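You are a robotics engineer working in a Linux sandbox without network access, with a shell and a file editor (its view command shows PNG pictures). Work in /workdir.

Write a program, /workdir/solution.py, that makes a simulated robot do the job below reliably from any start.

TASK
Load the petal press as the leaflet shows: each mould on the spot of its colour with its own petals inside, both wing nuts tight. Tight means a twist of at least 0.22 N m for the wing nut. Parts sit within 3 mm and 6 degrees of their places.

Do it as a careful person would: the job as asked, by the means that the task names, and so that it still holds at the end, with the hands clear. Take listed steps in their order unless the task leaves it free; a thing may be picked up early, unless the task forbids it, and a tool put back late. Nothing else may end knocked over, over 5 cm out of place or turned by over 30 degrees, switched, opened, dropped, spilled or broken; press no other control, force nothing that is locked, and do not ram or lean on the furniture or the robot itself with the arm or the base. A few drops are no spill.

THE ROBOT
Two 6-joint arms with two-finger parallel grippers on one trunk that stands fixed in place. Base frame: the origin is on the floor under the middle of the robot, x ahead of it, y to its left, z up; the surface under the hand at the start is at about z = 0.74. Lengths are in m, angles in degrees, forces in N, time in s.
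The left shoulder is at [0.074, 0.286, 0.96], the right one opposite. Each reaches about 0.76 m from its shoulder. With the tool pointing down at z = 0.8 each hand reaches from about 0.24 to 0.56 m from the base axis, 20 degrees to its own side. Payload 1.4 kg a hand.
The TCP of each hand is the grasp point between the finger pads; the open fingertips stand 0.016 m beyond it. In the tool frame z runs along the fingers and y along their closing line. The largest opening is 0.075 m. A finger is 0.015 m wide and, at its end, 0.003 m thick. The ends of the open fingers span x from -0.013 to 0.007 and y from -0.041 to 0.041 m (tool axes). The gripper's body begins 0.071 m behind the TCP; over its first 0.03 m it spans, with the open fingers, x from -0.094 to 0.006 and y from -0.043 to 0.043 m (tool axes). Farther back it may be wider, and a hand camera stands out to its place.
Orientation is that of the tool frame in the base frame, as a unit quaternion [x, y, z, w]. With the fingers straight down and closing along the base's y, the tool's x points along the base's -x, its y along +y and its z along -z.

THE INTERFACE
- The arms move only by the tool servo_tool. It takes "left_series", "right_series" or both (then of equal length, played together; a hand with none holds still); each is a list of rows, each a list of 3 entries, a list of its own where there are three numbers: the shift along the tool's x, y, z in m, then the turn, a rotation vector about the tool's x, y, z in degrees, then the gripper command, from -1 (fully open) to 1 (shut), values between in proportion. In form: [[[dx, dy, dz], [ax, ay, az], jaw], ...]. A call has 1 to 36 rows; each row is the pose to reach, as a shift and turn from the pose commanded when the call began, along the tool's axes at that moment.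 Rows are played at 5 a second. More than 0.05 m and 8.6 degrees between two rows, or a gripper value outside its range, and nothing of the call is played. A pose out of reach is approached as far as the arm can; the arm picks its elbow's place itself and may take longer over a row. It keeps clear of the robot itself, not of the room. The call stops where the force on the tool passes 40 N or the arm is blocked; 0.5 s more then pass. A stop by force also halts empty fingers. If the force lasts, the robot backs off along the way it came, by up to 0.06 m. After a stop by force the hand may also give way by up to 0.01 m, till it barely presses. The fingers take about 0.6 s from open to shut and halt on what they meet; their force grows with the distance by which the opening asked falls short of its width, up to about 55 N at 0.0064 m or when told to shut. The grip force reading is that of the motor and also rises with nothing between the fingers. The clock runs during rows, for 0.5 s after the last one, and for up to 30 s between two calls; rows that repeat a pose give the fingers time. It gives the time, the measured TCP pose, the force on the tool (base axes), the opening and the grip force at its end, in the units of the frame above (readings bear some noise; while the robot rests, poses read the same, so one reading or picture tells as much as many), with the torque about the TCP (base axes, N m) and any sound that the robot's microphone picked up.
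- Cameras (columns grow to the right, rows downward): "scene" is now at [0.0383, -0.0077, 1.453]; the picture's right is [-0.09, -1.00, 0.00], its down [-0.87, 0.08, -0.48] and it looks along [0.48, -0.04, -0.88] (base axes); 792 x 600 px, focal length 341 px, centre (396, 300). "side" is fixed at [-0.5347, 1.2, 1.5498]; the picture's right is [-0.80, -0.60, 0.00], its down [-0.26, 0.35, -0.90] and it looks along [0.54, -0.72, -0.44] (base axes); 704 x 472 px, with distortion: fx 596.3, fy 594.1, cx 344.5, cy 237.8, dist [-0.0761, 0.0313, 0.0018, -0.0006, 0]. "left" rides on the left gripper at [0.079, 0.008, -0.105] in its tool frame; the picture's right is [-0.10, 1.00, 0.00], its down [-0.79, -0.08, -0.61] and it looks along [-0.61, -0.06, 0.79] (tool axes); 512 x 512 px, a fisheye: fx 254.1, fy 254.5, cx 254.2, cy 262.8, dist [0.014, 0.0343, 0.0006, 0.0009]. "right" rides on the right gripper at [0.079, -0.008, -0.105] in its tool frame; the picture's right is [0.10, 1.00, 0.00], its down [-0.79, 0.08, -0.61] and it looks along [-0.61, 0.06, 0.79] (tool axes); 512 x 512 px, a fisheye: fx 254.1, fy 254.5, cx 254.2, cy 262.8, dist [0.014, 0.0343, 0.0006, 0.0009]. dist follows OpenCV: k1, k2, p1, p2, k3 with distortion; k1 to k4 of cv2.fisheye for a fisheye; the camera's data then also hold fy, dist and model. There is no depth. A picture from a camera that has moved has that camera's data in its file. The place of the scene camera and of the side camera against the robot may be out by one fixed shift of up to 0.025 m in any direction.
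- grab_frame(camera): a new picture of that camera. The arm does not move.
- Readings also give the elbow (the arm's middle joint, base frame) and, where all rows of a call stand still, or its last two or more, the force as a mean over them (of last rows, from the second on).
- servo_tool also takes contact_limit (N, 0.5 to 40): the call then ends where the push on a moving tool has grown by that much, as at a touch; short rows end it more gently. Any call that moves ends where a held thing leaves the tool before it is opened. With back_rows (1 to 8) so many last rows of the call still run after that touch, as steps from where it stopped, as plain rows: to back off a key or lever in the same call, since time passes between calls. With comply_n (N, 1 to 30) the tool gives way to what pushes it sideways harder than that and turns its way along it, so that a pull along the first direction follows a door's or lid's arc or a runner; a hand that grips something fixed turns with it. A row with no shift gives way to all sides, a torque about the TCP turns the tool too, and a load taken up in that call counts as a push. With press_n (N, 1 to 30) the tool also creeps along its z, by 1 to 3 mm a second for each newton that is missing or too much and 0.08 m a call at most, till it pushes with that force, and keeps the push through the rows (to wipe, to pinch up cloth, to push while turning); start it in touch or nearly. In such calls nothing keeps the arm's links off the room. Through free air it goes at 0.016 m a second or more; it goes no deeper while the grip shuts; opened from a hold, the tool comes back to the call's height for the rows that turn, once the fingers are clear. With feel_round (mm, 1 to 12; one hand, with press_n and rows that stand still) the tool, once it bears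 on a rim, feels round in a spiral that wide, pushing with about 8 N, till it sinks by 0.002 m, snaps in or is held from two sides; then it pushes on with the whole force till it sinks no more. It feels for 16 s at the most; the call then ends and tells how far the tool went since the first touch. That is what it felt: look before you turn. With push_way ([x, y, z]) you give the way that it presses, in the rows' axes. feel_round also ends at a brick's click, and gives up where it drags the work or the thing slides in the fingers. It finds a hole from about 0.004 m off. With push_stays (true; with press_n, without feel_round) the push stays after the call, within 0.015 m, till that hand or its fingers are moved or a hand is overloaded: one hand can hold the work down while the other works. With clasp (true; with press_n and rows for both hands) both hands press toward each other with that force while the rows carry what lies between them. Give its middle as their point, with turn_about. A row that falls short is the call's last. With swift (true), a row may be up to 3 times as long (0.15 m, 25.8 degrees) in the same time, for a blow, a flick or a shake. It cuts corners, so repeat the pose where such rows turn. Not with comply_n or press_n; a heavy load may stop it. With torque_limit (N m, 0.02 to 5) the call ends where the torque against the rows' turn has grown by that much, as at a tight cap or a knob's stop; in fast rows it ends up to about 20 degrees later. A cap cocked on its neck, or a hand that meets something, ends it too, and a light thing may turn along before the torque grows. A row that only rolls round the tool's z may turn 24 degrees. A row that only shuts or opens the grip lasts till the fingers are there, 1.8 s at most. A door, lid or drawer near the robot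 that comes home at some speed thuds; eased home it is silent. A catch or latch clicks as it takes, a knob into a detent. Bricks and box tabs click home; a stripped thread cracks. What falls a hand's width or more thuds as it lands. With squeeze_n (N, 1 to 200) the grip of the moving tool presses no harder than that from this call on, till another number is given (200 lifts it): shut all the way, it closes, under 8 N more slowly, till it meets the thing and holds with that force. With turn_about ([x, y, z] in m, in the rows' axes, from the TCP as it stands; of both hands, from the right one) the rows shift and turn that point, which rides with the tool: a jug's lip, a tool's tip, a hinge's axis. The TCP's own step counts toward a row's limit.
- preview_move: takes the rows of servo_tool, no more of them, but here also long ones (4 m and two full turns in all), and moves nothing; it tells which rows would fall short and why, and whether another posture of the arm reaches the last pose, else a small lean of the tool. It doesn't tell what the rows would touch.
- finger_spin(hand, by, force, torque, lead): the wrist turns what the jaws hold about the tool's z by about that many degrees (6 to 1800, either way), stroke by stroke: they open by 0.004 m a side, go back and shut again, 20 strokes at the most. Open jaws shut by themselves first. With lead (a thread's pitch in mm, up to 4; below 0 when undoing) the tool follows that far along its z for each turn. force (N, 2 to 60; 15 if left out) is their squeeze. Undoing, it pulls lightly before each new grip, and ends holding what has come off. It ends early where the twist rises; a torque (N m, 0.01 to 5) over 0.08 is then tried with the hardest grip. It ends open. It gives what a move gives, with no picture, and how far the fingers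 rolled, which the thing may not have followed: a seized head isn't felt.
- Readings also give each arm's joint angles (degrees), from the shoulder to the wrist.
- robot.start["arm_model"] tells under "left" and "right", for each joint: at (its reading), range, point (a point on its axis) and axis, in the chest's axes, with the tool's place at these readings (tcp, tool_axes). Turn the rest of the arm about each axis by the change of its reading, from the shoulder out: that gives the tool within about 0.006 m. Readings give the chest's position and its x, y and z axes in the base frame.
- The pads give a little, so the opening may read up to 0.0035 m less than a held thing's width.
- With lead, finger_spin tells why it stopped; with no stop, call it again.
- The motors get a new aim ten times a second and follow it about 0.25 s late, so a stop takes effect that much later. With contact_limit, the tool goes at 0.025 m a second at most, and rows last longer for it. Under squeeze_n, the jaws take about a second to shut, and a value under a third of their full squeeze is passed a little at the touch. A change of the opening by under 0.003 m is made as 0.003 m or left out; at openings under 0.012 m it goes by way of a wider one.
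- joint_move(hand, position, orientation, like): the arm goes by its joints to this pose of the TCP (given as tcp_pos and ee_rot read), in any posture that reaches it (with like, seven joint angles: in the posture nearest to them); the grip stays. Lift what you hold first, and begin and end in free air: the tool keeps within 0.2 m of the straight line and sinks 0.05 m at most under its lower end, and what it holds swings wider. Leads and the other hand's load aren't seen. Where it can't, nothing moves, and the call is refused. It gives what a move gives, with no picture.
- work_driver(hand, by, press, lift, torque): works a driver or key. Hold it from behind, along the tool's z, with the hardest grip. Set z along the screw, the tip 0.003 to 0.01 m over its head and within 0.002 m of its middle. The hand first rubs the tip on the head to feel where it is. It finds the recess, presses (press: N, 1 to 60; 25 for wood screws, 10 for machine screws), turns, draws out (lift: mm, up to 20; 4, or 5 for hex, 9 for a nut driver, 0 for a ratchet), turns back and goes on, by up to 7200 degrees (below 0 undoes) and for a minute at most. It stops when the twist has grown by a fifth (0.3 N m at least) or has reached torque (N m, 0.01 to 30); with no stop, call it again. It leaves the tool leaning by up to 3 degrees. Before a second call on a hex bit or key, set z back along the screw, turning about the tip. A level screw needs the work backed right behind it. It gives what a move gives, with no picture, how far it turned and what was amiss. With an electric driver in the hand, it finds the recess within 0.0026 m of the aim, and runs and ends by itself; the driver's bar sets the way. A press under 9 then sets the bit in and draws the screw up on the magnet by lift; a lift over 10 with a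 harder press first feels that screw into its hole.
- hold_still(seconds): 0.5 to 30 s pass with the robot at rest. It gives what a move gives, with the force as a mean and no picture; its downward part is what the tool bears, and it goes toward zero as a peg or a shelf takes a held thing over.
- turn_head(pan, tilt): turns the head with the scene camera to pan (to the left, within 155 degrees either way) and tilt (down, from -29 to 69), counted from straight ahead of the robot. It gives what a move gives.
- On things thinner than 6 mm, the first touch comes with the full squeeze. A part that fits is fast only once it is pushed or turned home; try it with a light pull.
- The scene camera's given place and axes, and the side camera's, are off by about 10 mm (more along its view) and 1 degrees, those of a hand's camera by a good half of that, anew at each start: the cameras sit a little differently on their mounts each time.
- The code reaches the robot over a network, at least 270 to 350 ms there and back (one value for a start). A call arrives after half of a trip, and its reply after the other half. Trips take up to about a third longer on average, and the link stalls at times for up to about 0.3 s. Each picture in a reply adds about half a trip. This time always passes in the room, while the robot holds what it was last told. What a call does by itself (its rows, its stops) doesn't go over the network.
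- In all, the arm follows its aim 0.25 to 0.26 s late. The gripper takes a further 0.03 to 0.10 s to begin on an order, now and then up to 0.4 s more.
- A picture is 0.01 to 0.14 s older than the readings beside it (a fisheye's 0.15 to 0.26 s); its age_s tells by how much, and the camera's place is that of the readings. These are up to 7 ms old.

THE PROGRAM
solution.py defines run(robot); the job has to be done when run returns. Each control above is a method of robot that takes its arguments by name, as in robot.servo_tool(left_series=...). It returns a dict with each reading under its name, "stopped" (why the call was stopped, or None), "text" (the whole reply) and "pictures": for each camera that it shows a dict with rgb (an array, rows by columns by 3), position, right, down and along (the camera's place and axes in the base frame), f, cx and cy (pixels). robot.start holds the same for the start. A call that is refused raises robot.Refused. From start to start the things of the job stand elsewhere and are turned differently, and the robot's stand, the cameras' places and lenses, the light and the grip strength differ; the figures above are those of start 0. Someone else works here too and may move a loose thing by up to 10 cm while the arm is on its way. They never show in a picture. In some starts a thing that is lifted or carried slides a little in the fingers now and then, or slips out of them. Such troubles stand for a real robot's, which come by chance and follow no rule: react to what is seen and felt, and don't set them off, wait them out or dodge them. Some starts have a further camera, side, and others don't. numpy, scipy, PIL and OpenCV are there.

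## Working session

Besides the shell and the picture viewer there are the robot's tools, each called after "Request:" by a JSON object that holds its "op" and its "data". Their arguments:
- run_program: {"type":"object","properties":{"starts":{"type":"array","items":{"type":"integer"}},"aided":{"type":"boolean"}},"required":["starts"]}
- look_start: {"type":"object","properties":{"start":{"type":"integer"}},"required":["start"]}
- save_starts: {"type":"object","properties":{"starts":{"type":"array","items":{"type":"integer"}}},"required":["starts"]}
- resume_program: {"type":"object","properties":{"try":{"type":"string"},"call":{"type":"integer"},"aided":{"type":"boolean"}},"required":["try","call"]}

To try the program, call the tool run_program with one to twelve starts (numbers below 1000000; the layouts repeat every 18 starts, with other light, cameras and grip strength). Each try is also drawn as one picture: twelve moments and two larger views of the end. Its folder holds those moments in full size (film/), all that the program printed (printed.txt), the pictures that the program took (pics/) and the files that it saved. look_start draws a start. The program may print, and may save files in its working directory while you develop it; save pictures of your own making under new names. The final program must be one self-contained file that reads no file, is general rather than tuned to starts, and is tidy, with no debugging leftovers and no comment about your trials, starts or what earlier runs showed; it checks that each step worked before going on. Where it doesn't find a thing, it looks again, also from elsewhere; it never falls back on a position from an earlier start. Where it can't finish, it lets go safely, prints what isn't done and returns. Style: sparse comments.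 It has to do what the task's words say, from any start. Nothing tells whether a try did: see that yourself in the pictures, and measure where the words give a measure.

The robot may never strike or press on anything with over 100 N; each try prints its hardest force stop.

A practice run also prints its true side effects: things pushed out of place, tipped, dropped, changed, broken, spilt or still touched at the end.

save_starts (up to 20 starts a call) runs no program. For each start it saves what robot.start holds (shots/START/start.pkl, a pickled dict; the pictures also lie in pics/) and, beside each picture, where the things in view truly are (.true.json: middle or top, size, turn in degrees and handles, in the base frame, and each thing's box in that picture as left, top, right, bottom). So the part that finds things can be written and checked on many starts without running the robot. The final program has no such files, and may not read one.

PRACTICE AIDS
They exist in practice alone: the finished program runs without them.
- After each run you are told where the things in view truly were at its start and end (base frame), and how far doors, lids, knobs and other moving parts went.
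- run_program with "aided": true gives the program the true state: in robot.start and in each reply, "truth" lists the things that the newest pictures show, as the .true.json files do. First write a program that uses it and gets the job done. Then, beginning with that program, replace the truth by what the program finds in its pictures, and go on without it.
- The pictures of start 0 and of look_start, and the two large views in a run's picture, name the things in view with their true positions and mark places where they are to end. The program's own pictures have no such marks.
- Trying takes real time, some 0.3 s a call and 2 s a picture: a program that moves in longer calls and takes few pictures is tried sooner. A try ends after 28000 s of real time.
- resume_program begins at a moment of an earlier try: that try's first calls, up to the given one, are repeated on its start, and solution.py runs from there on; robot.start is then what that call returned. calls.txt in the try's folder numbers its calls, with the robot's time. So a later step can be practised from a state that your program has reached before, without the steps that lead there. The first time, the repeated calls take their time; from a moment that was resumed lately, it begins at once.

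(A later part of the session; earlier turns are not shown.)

```bash
cd /workdir && cat src/arm.py src/bench.py
```

```text
# ---------------------------------------------------------------- the arms

class Trouble(Exception):
    """A step did not work out; the caller looks again and tries anew."""


class Arm:
    """Works in true poses: the differences from the motors' readings are learnt from the hand's pictures."""
    FRICTION = np.radians([0.22, 0.7, -0.55, 0.65, 0.55, 0.42])
    STIFFNESS = np.array([80, 80, 80, 10, 10, 10.0])
    SHAKE = [a * (-1) ** i for i, a in enumerate(np.linspace(3, 1, 10))] + [0]
    OFFSET, PLAY, TOOL, ROOT, SAG = slice(0, 6), slice(6, 12), slice(12, 18), slice(18, 21), slice(21, 25)
    FINGERS = [(side, finger_shape(side), finger_shape(side, 1.0)) for side in (1, -1)]
    SKIN = np.array([2.1, 0.2, -4]) * MM
    PALM = palm_shape()
    WIDE = 0.075

    def __init__(self, world, robot, name):
        self.world, self.robot, self.name = world, robot, name
        self.chain = Chain(1 if name == "left" else -1)
        self.ready, self.rest = (np.radians([swing * self.chain.side, -5, 110, 75, 0, 0]) for swing in (0, 75))
        self.at = world.claim(self, 25)
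        self.theta = np.zeros(25)
        world.reset(self.at, np.r_[np.radians([0.7, 0.9, 1.2, 2.4, 1.8, 1.6] + [0.13] * 6), sigmas(0.7, 1.2, 0.4, 0.4),
                                   0.012, 0.005, 0.005, np.radians([0.6, 0.8, 1, 0.4])])
        self.bias = np.zeros(6)
        self.opening, self.holding, self.parked, self.other = self.WIDE, None, False, None
        self.camera = Body(world, name + " camera")
        self.fingers = [Body(world, "finger", "finger", shape) for _, shape, _ in self.FINGERS]
        self.screens = [(f[2], finger) for f, finger in zip(self.FINGERS, self.fingers)] + [(self.PALM, self)]
        self.q = self.goal = self.chain.joints(robot.start[name + "_joint angles"])
        self.read(robot.start)
        mount = inv(self.chain.fk(self.q)) @ camera_pose(robot.start["pictures"][name])
        self.camera.put(self.pose() @ mount, sigmas(4.5, 4.5, 0.4, 0.4), self)

    def errors(self, q, theta):
        fore = q[..., 1] + q[..., 2]
        load = np.stack([np.sin(q[..., 1]) + 0.75 * np.sin(fore) - 1.1, np.sin(fore) - 0.8,
                         np.sin(fore + q[..., 3]), np.sin(q[..., 4])], -1)
        error = np.zeros_like(q) + theta[self.OFFSET] + theta[self.PLAY]
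        error[..., 1:5] += load * theta[self.SAG]
        return error

    def pose(self, x=None, q=None):
        theta = self.theta if x is None else self.theta + x[self.at]
        q = self.q if q is None else q
        return shifted(self.chain.fk(q + self.errors(q, theta)) @ twist(theta[self.TOOL]), theta[self.ROOT])

    def link(self):
        J, R = self.chain.jacobian(self.q + self.errors(self.q, self.theta)), self.pose()[:3, :3]
        own = J @ np.array([self.errors(self.q, e) for e in np.eye(25)]).T
        own[:, self.TOOL] = np.kron(np.eye(2), R)
        own[:3, self.ROOT] = np.eye(3)
        L = np.zeros((6, len(self.world.P)))
        L[:, self.at] = own
        return L

    def absorb(self, x):
        self.theta += x[self.at]

    def solve(self, T):
        """The readings at which the tool truly has these poses, and their margin to the joints' limits."""
        q = self.chain.ik(shifted(T, -self.theta[self.ROOT]) @ inv(twist(self.theta[self.TOOL])))[0]
        q = q - self.errors(q - self.errors(q, self.theta), self.theta)
        return q, self.chain.margin(q)

    def near(self, T, margin=2 * DEG):
        """Joint angles for a pose, leant and drawn in as little as the arm's reach asks."""
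        out = unit((T[:3, 3] - self.chain.root) * (1, 1, 0))
        steps = grid(np.radians(np.arange(-30, 42, 1.5)), np.arange(0, 0.2, 0.01))
        steps = steps[np.argsort(abs(steps[:, 0]) + 12 * steps[:, 1], kind="stable")]
        leans = Rotation.from_rotvec(steps[:, :1] * np.cross(out, UP)).as_matrix()
        q, room = self.solve(pose(leans @ T[:3, :3], T[:3, 3] - steps[:, 1:] * out))
        q[:, 5] = np.clip(q[:, 5], self.chain.LOW[5] + 1.01 * margin, self.chain.HIGH[5] - 1.01 * margin)
        fits = np.nonzero(self.chain.margin(q) >= margin)[0]
        if not len(fits):
            raise Trouble("out of reach")
        return q[fits[0]]

    def read(self, reply):
        """Fuses the rounded readings of joints, tool and elbow into finer joint angles."""
        self.reply, name = reply, self.name
        q = self.chain.joints(reply[name + "_joint angles"])
        T, points, axes = self.chain.frames(q)
        J, elbow = self.chain.jacobian(q), np.zeros((3, 6))
        elbow[:, :2] = np.cross(axes[:2], points[2] - points[:2]).T
        turn = rotvec(Rotation.from_quat(reply[name + "_ee_rot"]).as_matrix() @ T[:3, :3].T)
        A = np.r_[np.eye(6) / 5, J[:3], J[3:] / 8, elbow / 2]
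        b = np.r_[np.zeros(6), reply[name + "_tcp_pos"] - T[:3, 3], turn / 8, (reply[name + "_elbow"] - points[2]) / 2]
        q = q + np.linalg.lstsq(A, b, rcond=None)[0]
        travel, self.q = norm(q - self.q), q
        self.world.fade(self.at[self.PLAY], 0.7 * math.exp(-travel / 0.3), 0.13 * DEG)
        self.world.loosen(self.at[self.ROOT], 0.3 * MM * math.sqrt(travel))
        self.width = reply[name + "_width"]
        for (side, _, _), finger in zip(self.FINGERS, self.fingers):
            finger.put(self.pose() @ pose(p=self.SKIN + (0, side * self.width / 2, 0)), 1e-5 + np.eye(6)[1] * 1e-4, self)

    def anchor(self, q):
        """A move by the joints, after which the commanded pose is known exactly."""
        T = self.chain.fk(q)
        try:
            reply = self.robot.joint_move(hand=self.name, position=T[:3, 3].tolist(),
                                          orientation=Rotation.from_matrix(T[:3, :3]).as_quat().tolist(),
                                          like=self.chain.reading(q))
        except self.robot.Refused:
            return False
        self.arrive(reply, q)
        return True

    def arrive(self, reply, goal):
        """After a stop, both arms are commanded to where they stand."""
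        self.read(reply)
        self.goal = goal
        if reply["stopped"]:
            self.other.read(reply)
            self.goal, self.other.goal = self.q, self.other.q
            raise Trouble("the %s arm %s" % (self.name, reply["stopped"]))

    def play(self, path, pace=0.04, **options):
        """Runs through joint poses; an entry may be a (pose, opening) pair."""
        steps, last = [], self.goal
        for entry in path:
            q, self.opening = entry if isinstance(entry, tuple) else (entry, self.opening)
            for n in range(1, 500):
                qs = np.linspace(last, q, n + 1)
                Ts = np.array([self.chain.fk(v) for v in qs])
                D = inv(Ts[:-1]) @ Ts[1:]
                if norm(D[:, :3, 3]).max() < pace and norm(rotvec(D[:, :3, :3])).max() < 8.3 * DEG:
                    break
            steps += [(v, T, self.opening) for v, T in zip(qs[1:], Ts[1:])]
            last = q
        self.parked = False
        for k in range(0, len(steps), 36):
            start, rows = inv(self.chain.fk(self.goal)), []
            for _, T, opening in steps[k:k + 36]:
                x = untwist(start @ T)
                rows.append([x[:3].tolist(), np.degrees(x[3:]).tolist(), float(np.clip(1 - 2 * opening / self.WIDE, -1, 1))])
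            reply = self.robot.servo_tool(**{self.name + "_series": rows}, **options)
            self.arrive(reply, steps[k + len(rows) - 1][0])
            if "out of reach" in reply["text"]:
                self.anchor(self.q)

    def settle(self, path):
        """Ends a move by rocking the joints out of their friction, so that they come to rest where they should."""
        self.play([q - self.bias for q in path + [path[-1] + a * self.FRICTION for a in self.SHAKE]])
        note("rest", np.degrees(self.q - path[-1]), (self.pose() - self.pose(q=path[-1]))[:3, 3] / MM)
        self.bias += 0.35 * np.clip(self.q - path[-1], -0.5 * DEG, 0.5 * DEG)

    def glide(self, T, step=6 * MM, press=0.0):
        """Straight up or down to a pose, with a push at the end if asked."""
        height = self.pose()[2, 3] - T[2, 3]
        heights = np.linspace(height, 0, int(abs(height) / step) + 3)[1:]
        path = self.led([self.near(raised(T, h), 0.0) for h in heights])
        self.play(path + [path[-1] + self.strain(path[-1], T[:3, 3], f) for f in np.linspace(0, press, 2 + int(press))])

    def rise(self, height):
        self.glide(raised(self.pose(), height))

    def jaws(self, opening, **options):
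        """Opens or shuts the fingers with the arm slack where it stands."""
        self.play([self.q - self.bias] * 2 + [(self.q - self.bias, opening)] * 3, **options)

    def rates(self, q, point):
        """The twist of a point that rides on the tool, per unit of each joint."""
        return lever(self.chain.jacobian(q + self.errors(q, self.theta)), self.pose(q=q)[:3, 3], point)

    def strain(self, q, point, force, torque=0.0):
        """How far the soft joints have to be aimed beyond q to press down and to twist about the vertical."""
        return self.rates(q, point).T @ (0, 0, -force, 0, 0, torque) / self.STIFFNESS

    def led(self, path):
        """Aims each joint ahead by its friction, so that a steady move follows the path."""
        speed = np.gradient(np.array([self.q, *path]), axis=0)[1:]
        return list(path + abs(self.FRICTION) * np.clip(speed / (0.08 * DEG), -1, 1) - self.bias)


# ---------------------------------------------------------------- looking

class Bench:
    def __init__(self, robot):
        self.robot, self.world = robot, World()
        self.arms = [Arm(self.world, robot, name) for name in ("left", "right")]
        self.arms[1].other, self.arms[0].other = self.arms
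        self.head = Body(self.world, "head camera")
        self.parts = []
        self.base = self.add("base", "base", base_shape(), "slate")
        self.lids = [self.add(c + " lid", "lid", lid_shape(c), c) for c in PAIRS]
        self.lowers = [self.add(c + " lower mould", "lower", lower_shape(c), c) for c in PAIRS]
        self.bar = self.add("clamp bar", "bar", bar_shape(), "beech")
        self.petals = [self.add(c + " petal stack", "petal", petal_shape(c), c) for c in PAIRS.values()]
        self.sleeves, self.washers, self.nuts = (
            [self.add("%s %d" % (kind, i), kind, shape, paint) for i in (1, 2)] for kind, shape, paint in (
                ("sleeve", ring_shape(8.85, HEIGHT["sleeve"], "black", 4.55).done(), "black"),
                ("washer", ring_shape(11.6, HEIGHT["washer"], "steel").done(), "steel"),
                ("nut", nut_shape(), "brass")))
        self.board = Body(self.world, "petal board", "board", board_shape())
        self.table = self.whole_table = self.from_edge = self.from_tall = self.wall = self.mapped = None
        self.changed = False

    def add(self, name, kind, shape, paint):
        self.parts.append(Body(self.world, name, kind, shape, paint))
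        return self.parts[-1]

    def picture(self, camera):
        return View(self.robot.grab_frame(camera=camera)["pictures"][camera])

    # ------------------------------------------------------------ the table

    def map_table(self, top):
        _, label, stats, _ = cv2.connectedComponentsWithStats(opened(top.like("wood") > 0.6, 4 * MM).astype(np.uint8))
        wood = label == 1 + stats[1:, cv2.CC_STAT_AREA].argmax()
        table = distance_from(distance_from(wood | top.covered(solids([self.base]))) > 0.065) > 0.063
        across = top.points[0, :, 1] - self.base.pose()[1, 3]
        self.table = table & (abs(across) < 0.59)
        ends = np.where(wood, top.points[..., 0], 0).max(0)
        back, slope = min((np.percentile((ends - s * across)[abs(across) < 0.6], 85), s) for s in span(0.2, 0.005))
        self.wall = np.array([-1, slope, 0, back - slope * self.base.pose()[1, 3]])

    def map_clutter(self, top):
        """Finds what is not bare table, and the feet of the leaflets that stand on it."""
        clutter = (top.like("wood") < 0.5) & (distance_from(top.covered(solids([*self.parts, self.board]))) > 6 * MM)
        self.from_edge = distance_from(opened(clutter, 4 * MM))
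        pale = (top.hue[2] > math.log(110)) & (top.hue[0] < 0.2) & (top.hue[1] < 0.3)
        ahead = top.points[..., 0] > self.base.pose()[0, 3] - 0.1
        foot = (~np.maximum.accumulate(opened(clutter & pale, 8 * MM) & ahead)).sum(0)
        foot = maximum_filter1d(minimum_filter1d(foot, 25), 25)
        flank = minimum_filter1d(maximum_filter1d(abs(np.roll(foot, 3) - np.roll(foot, -3)), 21), 23) > 5
        tall = (np.arange(CELLS[0])[:, None] >= foot) & ~flank
        self.from_tall = distance_from(tall) - np.cumsum(tall, 0) * CELL
        self.whole_table = np.maximum.accumulate(self.table) & ~tall & (top.points @ self.wall[:3] + self.wall[3] > 0)

    def on_map(self, P):
        """Where these points would be if the head camera had truly been where its first picture said."""
        P = apply(self.mapped @ inv(self.head.pose()), P * (1, 1, 0) + TABLE * UP) - self.mapped[:3, 3]
        return self.mapped[:3, 3] + P * (TABLE - self.mapped[2, 3]) / P[..., 2:]

    def place_board(self):
        stacks = [(b.pose(), x) for b, x in zip(self.petals, (-26, 78, -78, 26)) if b.known]
        if len(stacks) > 1:
            way, centre = np.polyfit([x * MM for _, x in stacks], [T[:2, 3] for T, _ in stacks], 1)
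            self.board.put(flat(*centre, TABLE, math.atan2(way[1], way[0])), sigmas(1.5, 0.05, 0.05, 1))

    def doubt_head(self):
        """All that the head has found shares the error of the head camera's place."""
        eye, own = self.head.pose()[:3, 3], self.head.link()[:, self.head.at]
        F = np.zeros((len(self.world.P), 6))
        F[self.head.at] = np.eye(6)
        for b in (*self.parts, self.board):
            if b.known:
                T = b.pose()
                shift, sight = lever(own, eye, T[:3, 3])[:3], T[:3, 3] - eye
                F[b.at[:3]] = T[:3, :3].T @ (shift - np.outer(sight / sight[2], shift[2]))
                F[b.at[5]] = own[5]
        self.world.P += F * sigmas(14, 18, 0.9, 0.9) ** 2 @ F.T
        self.mapped = self.head.pose()

    # ------------------------------------------------------------ finding parts

    def seek(self, top, body, least, screens=()):
        """Searches the free table, and also on top of other things near where the part was last seen."""
        others = [b for b in self.parts if b is not body and b.parent is not body]
        things = solids(others) + [(shape, node.pose()) for shape, node in screens]
        near = norm(top.points - top.moved(body.pose()[:3, 3], top.level)) < (0.06 if body.seat is None else 0)
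        area = (near | ~top.covered(things)) & ~top.covered(solids(b for b in others if b.shape is body.shape))
        floors = [TABLE + PEDESTAL * MM] * (body.kind == "petal")
        floors += [TABLE] * (self.mapped is not None or not floors)
        if body is not self.base:
            area &= self.whole_table if screens else self.table
        score, T = top.find(body, area, things, floors)
        note("seek", body.name, round(score, 2), None if T is None else show(T))
        if score < least:
            return False
        loose = 0.05 if T[2, 3] in floors else 3
        body.put(T, sigmas(2.5, loose, loose, body.yaw_doubt(3.5)))
        body.sure, body.seen = False, 0
        return True

    def explore(self):
        """Maps the table and the kit from the head's first picture."""
        view = self.picture("scene")
        top, ground = Top(view), Top(view, TABLE)
        if not self.seek(top, self.base, 0.55):
            return False
        self.head.put(view.pose, sigmas(0.01, 0.01, 0.001, 0.001))
        self.map_table(ground)
        for b in self.parts[1:]:
            self.seek(top, b, LEAST.get(b.kind, 0.55))
        self.track(view, self.head)
        self.place_board()
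        self.map_clutter(ground)
        self.doubt_head()
        return True

    def survey(self):
        """Looks with the head for all that is lost or has moved; the arms have to be out of the way."""
        view = self.picture("scene")
        self.track(view, self.head)
        top, self.changed = Top(view), False
        for b in self.parts[1:]:
            if b.missed() and b.parent is None:
                b.forget()
        if self.base.support < 0.6 and self.seek(top, self.base, 0.45):
            self.track(view, self.head)
        for b in sorted(self.parts[1:], key=lambda b: b.known):
            if not b.known or b.missed():
                self.seek(top, b, 0.72 if b.known else LEAST.get(b.kind, 0.55))

    # ------------------------------------------------------------ following parts

    def track(self, view, camera, fingers=(), screens=(), held=None):
        """Updates the world from one picture and tells whether the picture agreed with it."""
        eye = camera.pose()[:3, 3]
        for b in self.parts:
            b.seen = 0
        scale = {b: view.lens.f[0] / norm(b.pose()[:3, 3] - eye) for b in self.parts if b.known}
        bodies = [b for b in scale if camera is self.head or scale[b] > 550]
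        fixed = [b for b in bodies if b is not held]
        match = Match(self.world, view, camera, bodies, screens)
        if fingers:
            match.search(fingers, 3)
        if fixed:
            match.search(fixed, 8)
            match.fit([*fixed, *fingers], 7, (4, 3, 2.5, 2, 1.6, 1.3))
        for b in bodies:
            doubt = np.sqrt(self.world.P[b.at, b.at]) * np.repeat((1, b.shape.radius), 3)
            view.pose, hand = camera.pose(match.x), [(shape, node.pose(match.x)) for shape, node in screens]
            if not b.sure and scale[b] > 900 and in_view(view, b.shape, b.pose(match.x), hand) > 0.9:
                others = [(o.shape, o.pose(match.x)) for o in bodies if o is not b]
                fit, T = best_turn(view, b, b.pose(match.x), others + hand)
                if fit > 0.55:
                    b.local = b.local @ twist(match.x[b.at]) @ inv(b.pose(match.x)) @ T @ inv(twist(match.x[b.at]))
                    b.sure = scale[b] > 1300
            elif doubt.max() * scale[b] > 1:
                match.search([b], 3, rounds=3)
        agreed = match.fit([*bodies, *fingers], 2 if self.mapped is None else 4)
        if any(b.missed() for b in bodies):
            agreed = match.fit([b for b in (*bodies, *fingers) if not b.missed()])
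        note("track", camera.name, round(agreed, 2), "missed:", [(b.name, int(b.seen), round(float(b.support), 2)) for b in bodies if b.missed()])
        self.world.absorb(match.x, match.P)
        view.pose = camera.pose()
        for b in fixed:
            if b.seat is None:
                self.world.loosen(b.at, sigmas(0.08, 0.005, 0.005, 0.003 / b.shape.radius))
        return agreed > 0.5

    def follow(self, view, arm):
        return self.track(view, arm.camera, [] if arm.holding else arm.fingers, arm.screens, arm.holding)

    def look(self, arm, wanted=None):
        """Takes a picture with a hand, and notes what has been moved."""
        view = self.picture(arm.name)
        self.follow(view, arm)
        if self.base.seen > 150 and self.base.support < 0.5:
            self.world.loosen(self.base.at, sigmas(5, 0, 0, 3))
            self.follow(view, arm)
        gone = [b for b in self.parts if b is not arm.holding and (b.missed() if b is wanted else b.gone())]
        for b in gone:
            if b.seat is None and b is not self.base:
                b.forget()
        if not all(b.known for b in self.parts):
            top = Top(view)
            gone = set(gone) - {b for b in self.parts if not b.known and self.seek(top, b, 0.66, arm.screens)}
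        self.changed |= bool(gone)
        return view

    def confirm(self, view, arm, body, seat, sigma, least):
        """Takes a part as seated if the picture supports that well enough."""
        before = body.local, body.parent, body.known, self.world.P.copy()
        body.put(self.base.pose() @ seat, sigma, self.base)
        match = Match(self.world, view, arm.camera, [b for b in self.parts if b.known], arm.screens)
        match.search([body], 3)
        match.fit([body], 3)
        note("confirm", body.name, body.support, least, match.x[body.at] / sigma)
        if body.support > least and norm(match.x[body.at] / sigma) < 6:
            self.world.absorb(match.x, match.P)
            body.seat, body.sure = seat, True
        else:
            body.local, body.parent, body.known, self.world.P = before
```

```bash
cd /workdir && cat src/shape.py src/view.py src/world.py
```

```text
# ---------------------------------------------------------------- shapes (built in mm, stored in m)

PAINTS = {
    "wood": (195, 162, 110), "beech": (212, 166, 102), "slate": (97, 103, 93), "white": (242, 236, 218),
    "blue": (84, 122, 172), "teal": (82, 146, 124), "yellow": (230, 190, 72), "orange": (230, 126, 62),
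    "pink": (243, 152, 162), "purple": (178, 136, 202), "red": (180, 66, 72), "black": (57, 53, 46),
    "hole": (35, 32, 25), "steel": (175, 170, 158), "brass": (145, 100, 28),
}
PAINT = {name: i for i, name in enumerate(PAINTS)}
COLOURS = np.array(list(PAINTS.values()), np.float32)
SHINY = np.isin(np.arange(len(PAINTS)), [PAINT["steel"], PAINT["brass"]])


def circle(r, x=0.0, y=0.0, n=20):
    a = np.arange(n) * 2 * math.pi / n
    r = r * 2 / (1 + math.cos(math.pi / n))
    return np.c_[x + r * np.cos(a), y + r * np.sin(a)]


def rectangle(x0, x1, y0, y1):
    return np.array([(x0, y0), (x1, y0), (x1, y1), (x0, y1)], float)


def mirrored(half):
    half = np.array(half, float)
    return np.r_[half, half[half[:, 0] > 0][::-1] * (-1, 1)]


def at(outline, z):
    return np.c_[outline, np.full(len(outline), float(z))]


def prism(outline, z0, z1):
    return np.r_[at(outline, z0), at(outline, z1)]


class Shape:
    """Convex solids and printed marks, with samples along every edge that a camera can see."""
    STEP, PLANES = 2.0 * MM, 24

    def __init__(self):
        self.solids, self.rows = [], []

    def line(self, a, b, sides, paints, smooth):
        n = max(1, round(norm(b - a) / self.STEP))
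        for t in (np.arange(n) + 0.5) / n:
            self.rows.append(np.r_[a + t * (b - a), unit(b - a), *sides[0], *sides[1], paints, smooth])

    def solid(self, points, paint, seen=True):
        V = np.array(points, float) * MM
        hull = ConvexHull(V)
        E = hull.equations
        faces = E[np.sort(np.unique(E.round(4) + 0.0, axis=0, return_index=True)[1])]
        self.solids.append((faces, V[hull.vertices], PAINT[paint]))
        for i, near in enumerate(hull.neighbors if seen else ()):
            for k, j in enumerate(near):
                fold = E[i, :3] @ E[j, :3]
                if j > i and fold < 0.9995:
                    a, b = V[np.delete(hull.simplices[i], k)]
                    sides = []
                    for f, g in ((E[i], E[j]), (E[j], E[i])):
                        inward = unit(f[:3] * fold - g[:3])
                        span = ((V[abs(V @ f[:3] + f[3]) < 1e-6] - a) @ inward).max()
                        sides.append((f[:3], inward * span))
                    self.line(a, b, sides, (PAINT[paint],) * 2, fold > 0.85)
        return self

    def mark(self, outline, z, paint, ground, up=1):
        V = at(outline, z) * MM
        for a, b in zip(V, np.roll(V, -1, 0)):
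            inward = np.cross(UP, unit(b - a)) * 10 * MM
            self.line(a, b, [(up * UP, inward), (up * UP, -inward)], (PAINT[paint], PAINT[ground]), False)
        return self

    def done(self):
        size = max(self.PLANES, *(len(s[0]) for s in self.solids))
        self.planes = np.array([np.resize(s[0], (size, 4)) for s in self.solids])
        self.paints = np.array([s[2] for s in self.solids])
        self.centres = np.array([(s[1].min(0) + s[1].max(0)) / 2 for s in self.solids])
        self.radii = np.array([norm(s[1] - c).max() for s, c in zip(self.solids, self.centres)])
        self.corners = np.concatenate([s[1] for s in self.solids])
        self.middle = (self.corners.min(0) + self.corners.max(0)) / 2
        self.radius = norm(self.corners - self.middle).max()
        rows = np.array(self.rows).reshape(-1, 21)
        keep = np.ones(len(rows), bool)
        for n, s in ((rows[:, 6:9], rows[:, 9:12]), (rows[:, 12:15], rows[:, 15:18])):
            keep &= self.gap(rows[:, :3] + 0.1 * MM * (n + unit(s))) > 0
        self.rows = rows[keep]
        self.rank = np.arange(len(self.rows)) * 0.618034 % 1
        return self

    def gap(self, P):
        """A lower bound on the distance of points from the shape, negative inside it."""
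        return np.min([(P @ s[0][:, :3].T + s[0][:, 3]).max(-1) for s in self.solids], 0)


def shade(normal):
    return 0.62 + 0.38 * np.clip(normal[:, 2:], -0.3, 1)


def hue(colour):
    c = np.log(np.asarray(colour, np.float32) + 8)
    return c[..., 0] - c[..., 1], c[..., 1] - c[..., 2], c[..., 0] * 0.4 + c[..., 1] * 0.6


def likeness(colour, paint):
    """Whether colours could be these paints in any light, from 0 to 1; shadows are warmer."""
    seen, wanted = hue(colour), hue(COLOURS[paint])
    slack = np.where(SHINY[paint] | (paint == PAINT["hole"]), 9, 0.24 + 0.2 * np.hypot(*wanted[:2])).astype(np.float32)
    off = (np.square(seen[0] - wanted[0] - 0.03) + np.square(seen[1] - wanted[1] - 0.05)) / slack ** 2
    return 1 / (1 + off * off * off)


def sample(image, uv):
    flat_uv = np.ascontiguousarray(uv, np.float32).reshape(len(uv), -1, 2)
    out = cv2.remap(image, flat_uv, None, cv2.INTER_LINEAR, borderMode=cv2.BORDER_REPLICATE)
    return out.reshape(uv.shape[:-1] + image.shape[2:])


def cast(eye, points, things):
    """First solid on each ray from the eye: its range as a share of the point's, its paint and its normal."""
    d = points - eye
    n = len(d)
    reach, paint, normal = np.full(n, np.inf), np.full(n, PAINT["wood"]), np.tile(UP, (n, 1))
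    centres = np.concatenate([apply(T, s.centres) for s, T in things]) - eye
    radii = np.concatenate([s.radii for s, _ in things])
    along = unit(d) @ centres.T
    ray, solid = np.nonzero(((centres ** 2).sum(1) - along ** 2 < radii ** 2) & (along > -radii))
    if not len(ray):
        return reach, paint, normal
    N = np.concatenate([s.planes[..., :3] @ T[:3, :3].T for s, T in things]).astype(np.float32)
    height = np.concatenate([s.planes @ np.r_[apply(inv(T), eye), 1] for s, T in things]).astype(np.float32)
    rate = (N[solid] @ d[ray, :, None].astype(np.float32))[..., 0] + np.float32(1e-12)
    t = -height[solid] / rate
    enter = np.where(rate < 0, t, 0)
    face, first = enter.argmax(1), enter.max(1)
    hits = np.nonzero((first > 0) & (first < np.where(rate > 0, t, np.inf).min(1)))[0]
    hits = hits[np.argsort(-first[hits])]
    reach[ray[hits]] = first[hits]
    paint[ray[hits]] = np.concatenate([s.paints for s, _ in things])[solid[hits]]
    normal[ray[hits]] = N[solid[hits], face[hits]]
    return reach, paint, normal


class Edges:
    """Visible edge samples: owner, place and direction on the owner, and a filter matched to the colour step."""

    def __init__(self, **fields):
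        self.__dict__.update(fields)

    def __len__(self):
        return len(self.owner)

    def __getitem__(self, keep):
        return Edges(**{k: v[keep] for k, v in self.__dict__.items()})


class View:
    DIMMEST = 0.4
    SWELL = 8.0

    def __init__(self, picture):
        self.lens = Lens(picture)
        self.pose = camera_pose(picture)
        self.image = cv2.GaussianBlur(picture["rgb"].astype(np.float32), (0, 0), 0.6)
        self.balance()

    def balance(self):
        """Scales the colours so that the table top has its standard colour."""
        w, h = self.lens.size
        uv = np.stack(np.meshgrid(np.arange(4, w, 6), np.arange(4, h, 6)), -1).reshape(-1, 2)
        c = self.image[uv[:, 1], uv[:, 0]] + 1
        P = self.on_plane(uv, TABLE)
        rg, gb = np.log(c[:, 0] / c[:, 1]), np.log(c[:, 1] / c[:, 2])
        wood = (c[:, 0] > 80) & (rg > 0.04) & (rg < 0.4) & (gb > 0.18) & (gb < 0.75)
        wood &= (abs(P[:, 0] - 0.45) < 0.25) & (abs(P[:, 1]) < 0.8)
        if wood.sum() > 30:
            self.image *= COLOURS[PAINT["wood"]] / np.median(c[wood], 0)

    def pixels(self, P):
        return self.lens.project(apply(inv(self.pose), P))

    def on_plane(self, uv, z):
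        d = self.lens.rays(uv) @ self.pose[:3, :3].T
        return self.pose[:3, 3] + d * (z - self.pose[2, 3]) / np.minimum(d[..., 2:], -1e-3)

    def edges(self, things, others=(), spacing=4.0):
        eye = self.pose[:3, 3]
        parts = []
        for i, (shape, T) in enumerate(things):
            rows = shape.rows
            sight = apply(inv(T), eye) - rows[:, :3]
            scale = self.lens.f[0] / norm(sight)
            sight = unit(sight)
            one, two = (rows[:, 6:9] * sight).sum(1) > 0, (rows[:, 12:15] * sight).sum(1) > 0
            across = np.cross(rows[:, 3:6], sight)
            dense = shape.STEP * scale * norm(across) / spacing
            keep = np.where(rows[:, 20] > 0, one ^ two, one | two) & (shape.rank < dense)
            rows, one, two = rows[keep], one[keep], two[keep]
            across = unit(across[keep]) * scale[keep, None]
            rows[~one, 6:20] = rows[~one][:, [*range(12, 18), *range(6, 12), 19, 18]]
            width, width2 = (rows[:, 9:12] * across).sum(1), (rows[:, 15:18] * across).sum(1)
            both = one & two
            thin = np.where(both, np.minimum(abs(width), abs(width2)), abs(width)) < 2.5
            thin &= rows[:, 20] == 0
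            D = rows[:, 3:6] * np.sign(width)[:, None]
            N1, N2 = rows[:, 6:9] @ T[:3, :3].T, rows[:, 12:15] @ T[:3, :3].T
            part = np.c_[np.full(len(rows), i), rows[:, :3], D, apply(T, rows[:, :3]), N1, N2, rows[:, 18:20],
                         both, thin]
            parts.append(part[~(both & thin)])
        A = np.concatenate(parts)
        A = A[self.lens.shows(self.pixels(A[:, 7:10])) & (A[:, 9] > TABLE - 3 * MM)]
        P, N1, N2, both = A[:, 7:10], A[:, 10:13], A[:, 13:16], A[:, 18] > 0
        reach, behind, normal = cast(eye, P + 0.3 * MM * unit(N1 + N2), [*things, *others])
        inner, outer = A[:, 16].astype(int), np.where(both, A[:, 17], behind).astype(int)
        a, b = COLOURS[inner] * shade(N1), COLOURS[outer] * shade(np.where(both[:, None], N2, normal))
        spread = 900 * np.eye(3) + 0.04 * (a[:, :, None] * a[:, None] + b[:, :, None] * b[:, None])
        match = np.linalg.solve(spread, (b - a)[..., None])[..., 0]
        match /= np.maximum((match * (b - a)).sum(1), 1e-9)[:, None]
        shiny = SHINY[inner] | SHINY[outer]
        foot = ~both & (N2[:, 2] < -0.7) & ((P[:, 2] < TABLE + 2 * MM) | (reach < 1.02))
        weight = np.where(A[:, 19] > 0, 0.4, 1) * np.where(foot, 0.4, 1) * np.where(inner == outer, 0.6, 1)
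        light, dark = a.sum(1) ** 2, b.sum(1) ** 2
        found = Edges(glare=0.25 * (light - dark) / (light + dark) * ~shiny,
                      owner=A[:, 0].astype(int), P=A[:, 1:4], D=A[:, 4:7], match=match.astype(np.float32),
                      shiny=shiny, weight=weight, inner=inner, outer=outer, level=(a + b).sum(1).astype(np.float32))
        return found[(reach > 1) & (shiny | (norm(b - a) > 25))]

    def place(self, edges, poses):
        """World points, pixels, image normals, and the shift along each normal per unit of world shift."""
        T = np.asarray(poses)[edges.owner]
        P = np.einsum("nij,nj->ni", T[:, :3, :3], edges.P) + T[:, :3, 3]
        uv, J = self.lens.slopes(apply(inv(self.pose), P))
        J = J @ self.pose[:3, :3].T
        t = unit(np.einsum("nij,nj->ni", J, np.einsum("nij,nj->ni", T[:, :3, :3], edges.D)))
        return P, uv, np.c_[t[:, 1], -t[:, 0]], J

    def response(self, edges, uv, normal, span):
        """How much the picture looks like each expected step, every half pixel along its normal."""
        s = np.arange(-span - 2, span + 1.01, 0.5)
        c = sample(self.image, uv[:, None] + s[None, :, None] * normal[:, None])
        own, c = likeness(c[:, :-6], edges.inner[:, None]), c[:, 2:]
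        step = c[:, 4:] - c[:, :-4]
        r = 1.5 * (step @ edges.match[:, :, None])[..., 0]
        r[edges.shiny] = norm(step[edges.shiny]) / 70
        return s[4:-2], r / np.clip((c[:, 4:] + c[:, :-4]).sum(-1) / edges.level[:, None], self.DIMMEST, 1), own

    def peaks(self, edges, uv, normal, span, count=4):
        s, r, own = self.response(edges, uv, normal, span)
        a, b, c = r[:, :-4], r[:, 2:-2], r[:, 4:]
        top = (b > r[:, 1:-3]) & (b >= r[:, 3:-1]) & (b > 0.2)
        where = s[2:-2] + np.clip(0.5 * (a - c) / np.minimum(a - 2 * b + c, -1e-6), -0.5, 0.5)
        where -= edges.glare[:, None]
        strength = np.where(top, np.minimum(b, 0.8) / 0.8 * own[:, 2:-2], 0)
        best = np.argsort(-strength * (1 - 0.3 * abs(where) / span), 1)[:, :count]
        return np.take_along_axis(where, best, 1), np.take_along_axis(strength, best, 1)

    def contrast(self, edges, uv, normal, gap=1.8):
        """How well each sample fits at pixels uv (trials x samples x 2), from 0 to 1."""
        a, b = sample(self.image, uv - gap * normal), sample(self.image, uv + gap * normal)
        r = np.einsum("hnc,nc->hn", b - a, edges.match)
        r[:, edges.shiny] = norm((b - a)[:, edges.shiny]) / 70
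        r /= np.clip(np.einsum("hnc->hn", a + b) / edges.level, self.DIMMEST, 1)
        return np.clip(r, 0, 0.8) / 0.8 * (likeness(a, edges.inner) if self.lens.k is not None else 1)

    def sweep(self, edges, poses, about, trials, gap=1.8):
        """Mean fit for each small trial twist of the things about a point."""
        P, uv, normal, J = self.place(edges, poses)
        G = np.concatenate([J, np.cross((P - about)[:, None], J)], 2).astype(np.float32)
        moved = uv.astype(np.float32) + (trials.astype(np.float32) @ G.reshape(-1, 6).T).reshape(len(trials), -1, 2)
        return self.contrast(edges, moved, normal.astype(np.float32), gap) @ edges.weight / edges.weight.sum()

    def fit(self, edges, model, links, info, x, windows=(3, 2, 1.4, 1, 0.8, 0.7)):
        """Robust edge fit. model(x) gives the camera's and the things' poses, links their twists per unit of x.
        Each outline may swell or shrink a little, as blur and glare make it do."""
        for stage in (windows[:3], windows[3:]):
            self.pose, poses = model(x)
            P, uv, normal, J = self.place(edges, poses)
            where, strength = self.peaks(edges, uv, normal, 2 * stage[0] + 1)
            g = np.einsum("ni,nij->nj", normal, J)
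            G = np.c_[g, np.cross(P - self.pose[:3, 3], g)]
            groups = []
            for i in np.unique(edges.owner):
                B = links[i + 1].copy()
                B[:3] += np.cross(B[3:].T, self.pose[:3, 3] - poses[i][:3, 3]).T
                groups.append((edges.owner == i, B - links[0]))
            moved, outline = np.zeros(len(edges)), edges.inner != edges.outer
            for window in stage:
                like = strength * np.exp(-0.5 * ((where - moved[:, None]) / window) ** 2)
                total = like.sum(1) + 1e-9
                target = (like * where).sum(1) / total
                w = edges.weight * total / (total + 0.25) / max(window, 0.8) ** 2
                H, b = info.copy(), -info @ x
                swell = w * outline / (np.bincount(edges.owner, w * outline)[edges.owner] + self.SWELL)
                for m, B in groups:
                    GW = G[m].T * w[m]
                    GW -= np.outer(GW @ outline[m], swell[m])
                    H += B.T @ (GW @ G[m]) @ B
                    b += B.T @ (GW @ target[m])
                step = np.linalg.solve(H, b)
                for m, B in groups:
                    moved[m] = G[m] @ (B @ step)
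                    moved[m] += outline[m] * np.clip(swell[m] @ (target - moved)[m], -0.6, 0.6)
            x = x + step
        self.pose = model(x)[0]
        return x, H, (strength * (abs(where - moved[:, None]) < 1.0)).max(1) > 0.35


def grid(*axes):
    return np.stack(np.meshgrid(*axes, indexing="ij"), -1).reshape(-1, len(axes))


def span(limit, step):
    n = int(math.ceil(limit / step - 0.3))
    return np.arange(-n, n + 1) * step


# ---------------------------------------------------------------- what is where: one Kalman filter

def lever(link, start, end):
    link = link.copy()
    link[:3] += np.cross(link[3:].T, end - start).T
    return link


def sigmas(xy, z, tilt, yaw):
    return np.array([xy * MM, xy * MM, z * MM, tilt * DEG, tilt * DEG, yaw * DEG])


class Body:
    """A rigid thing whose pose is estimated against its parent: the room, the press or a hand."""

    def __init__(self, world, name, kind=None, shape=None, paint=None):
        self.world, self.name, self.kind, self.shape, self.paint = world, name, kind, shape, paint
        self.at = world.claim(self, 6)
        self.parent, self.local, self.seat = None, np.eye(4), None
        self.known = self.sure = False
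        self.seen, self.support = 0, 0.0

    def put(self, T, sigma, parent=None):
        self.local = T if parent is None else inv(parent.pose()) @ T
        self.parent, self.known, self.seat = parent, True, None
        self.world.reset(self.at, sigma)

    def yaw_doubt(self, rim):
        """The turn in degrees that shifts the rim by so many millimetres."""
        return 0.01 if self.kind in ROUND else rim * MM / self.shape.radius / DEG

    def move(self, T):
        self.local = twist(untwist(self.local @ inv(self.pose()) @ T))

    def forget(self):
        self.local, self.parent, self.known, self.seat = self.pose(), None, False, None

    def hang(self, parent):
        """Changes the parent, and keeps the pose and all that is known about it."""
        T, L = self.pose(), self.link()
        if parent is not None:
            L -= lever(parent.link(), parent.pose()[:3, 3], T[:3, 3])
        F = np.eye(len(self.world.P))
        F[self.at] = np.kron(np.eye(2), T[:3, :3].T) @ L
        self.world.P = F @ self.world.P @ F.T
        self.local, self.parent = T if parent is None else inv(parent.pose()) @ T, parent

    def doubt(self, shifts, turns, about):
        """Allows for shifts, and turns about a point, of about these sizes in the room's axes."""
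        T, turns = self.pose(), np.reshape(turns, (-1, 3))
        V = np.r_[np.c_[shifts, np.zeros_like(shifts)], np.c_[np.cross(turns, T[:3, 3] - about), turns]]
        V = V @ np.kron(np.eye(2), T[:3, :3])
        self.world.P[np.ix_(self.at, self.at)] += V.T @ V

    def pose(self, x=None):
        T = self.local if x is None else self.local @ twist(x[self.at])
        return T if self.parent is None else self.parent.pose(x) @ T

    def link(self):
        T = self.pose()
        if self.parent is None:
            L = np.zeros((6, len(self.world.P)))
        else:
            L = lever(self.parent.link(), self.parent.pose()[:3, 3], T[:3, 3])
        L[:3, self.at[:3]] = L[3:, self.at[3:]] = T[:3, :3]
        return L

    def absorb(self, x):
        self.local = twist(untwist(self.local @ twist(x[self.at])))

    def missed(self):
        return self.seen >= 12 and self.support < 0.42

    def gone(self):
        return self.seen >= (20 if self.seat is None else 50) and self.support < 0.18


class World:
    NOISE = 3.0

    def __init__(self):
        self.nodes, self.P = [], np.zeros((0, 0))

    def claim(self, node, size):
        self.nodes.append(node)
        self.P = np.pad(self.P, (0, size))
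        index = np.arange(len(self.P) - size, len(self.P))
        self.reset(index, 1e-5)
        return index

    def reset(self, index, sigma):
        self.fade(index, 0.0, sigma)

    def fade(self, index, keep, sigma):
        self.P[index] *= keep
        self.P[:, index] *= keep
        self.P[index, index] += (1 - keep ** 2) * np.square(sigma)

    def loosen(self, index, sigma):
        self.P[index, index] += np.square(sigma)

    def absorb(self, x, P):
        for node in self.nodes:
            node.absorb(x)
        self.P = (P + P.T) / 2


class Match:
    """Brings the modelled edges onto one picture; x is the correction of the world found so far."""

    def __init__(self, world, view, camera, bodies, screens=()):
        self.world, self.view, self.camera, self.bodies, self.screens = world, view, camera, bodies, screens
        self.x = np.zeros(len(world.P))
        self.P = world.P.copy()

    def model(self, x, bodies):
        return self.camera.pose(x), [b.pose(x) for b in bodies]

    def edges(self, bodies, spacing):
        self.view.pose = self.camera.pose(self.x)
        others = [(b.shape, b.pose(self.x)) for b in self.bodies if b not in bodies]
        others += [(shape, node.pose(self.x)) for shape, node in self.screens if node not in bodies]
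        return self.view.edges([(b.shape, b.pose(self.x)) for b in bodies], others, spacing)

    def search(self, bodies, spacing, least=1.2, rounds=4):
        """Tries a grid along the most uncertain directions, as long as these shift the edges by pixels."""
        for _ in range(rounds):
            edges = self.edges(bodies, spacing)
            if len(edges) < 8:
                return
            plain = (edges.inner != edges.outer) & ~edges.shiny
            edges = edges[plain] if plain.sum() > 40 else edges
            edges = edges[::len(edges) // 160 + 1]
            eye, poses = self.model(self.x, bodies)
            P, uv, normal, J = self.view.place(edges, poses)
            eye, own = eye[:3, 3], self.camera.link()
            links = np.array([lever(b.link(), T[:3, 3], eye) - own for b, T in zip(bodies, poses)])
            G = (np.concatenate([J, np.cross((P - eye)[:, None], J)], 2) @ links[edges.owner]).reshape(-1, len(self.x))
            root = np.linalg.cholesky(self.P)
            M = G @ root
            size, way = np.linalg.eigh(M.T @ M / len(edges))
            size, way = np.sqrt(size[-3:]), root @ way[:, -3:]
            if size[-1] < least:
                return
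            step = max(1.5, (np.prod(6.5 * size + 2) / 2500) ** (1 / 3))
            trials = grid(*[span(3.2, step / s) for s in size])
            moved = (uv + (trials @ (G @ way).T).reshape(len(trials), -1, 2)).astype(np.float32)
            fits = self.view.contrast(edges, moved, normal.astype(np.float32), max(1.8, 0.9 * step))
            score = fits @ edges.weight / edges.weight.sum() - 0.006 * (trials ** 2).sum(1)
            self.x = self.x + way @ trials[score.argmax()]
            self.P = self.P - way * (size ** 2 / (size ** 2 + (0.65 * step) ** 2)) @ way.T

    def fit(self, bodies, spacing=4.0, windows=(3, 2, 1.4, 1, 0.8, 0.7)):
        """Returns the share of the edge samples that the picture confirms."""
        edges = self.edges(bodies, spacing)
        for b in bodies:
            b.seen, b.support = 0, 0.0
        if len(edges) < 6:
            return 0.0
        links = [node.link() for node in (self.camera, *bodies)]
        self.x, H, good = self.view.fit(edges, lambda x: self.model(x, bodies), links,
                                        np.linalg.inv(self.world.P) * World.NOISE, self.x, windows)
        self.P = np.linalg.inv(H) * World.NOISE
        for i in np.unique(edges.owner):
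            mine = edges.owner == i
            bodies[i].seen, bodies[i].support = mine.sum(), np.average(good[mine], weights=edges.weight[mine])
        return np.average(good, weights=edges.weight)
```

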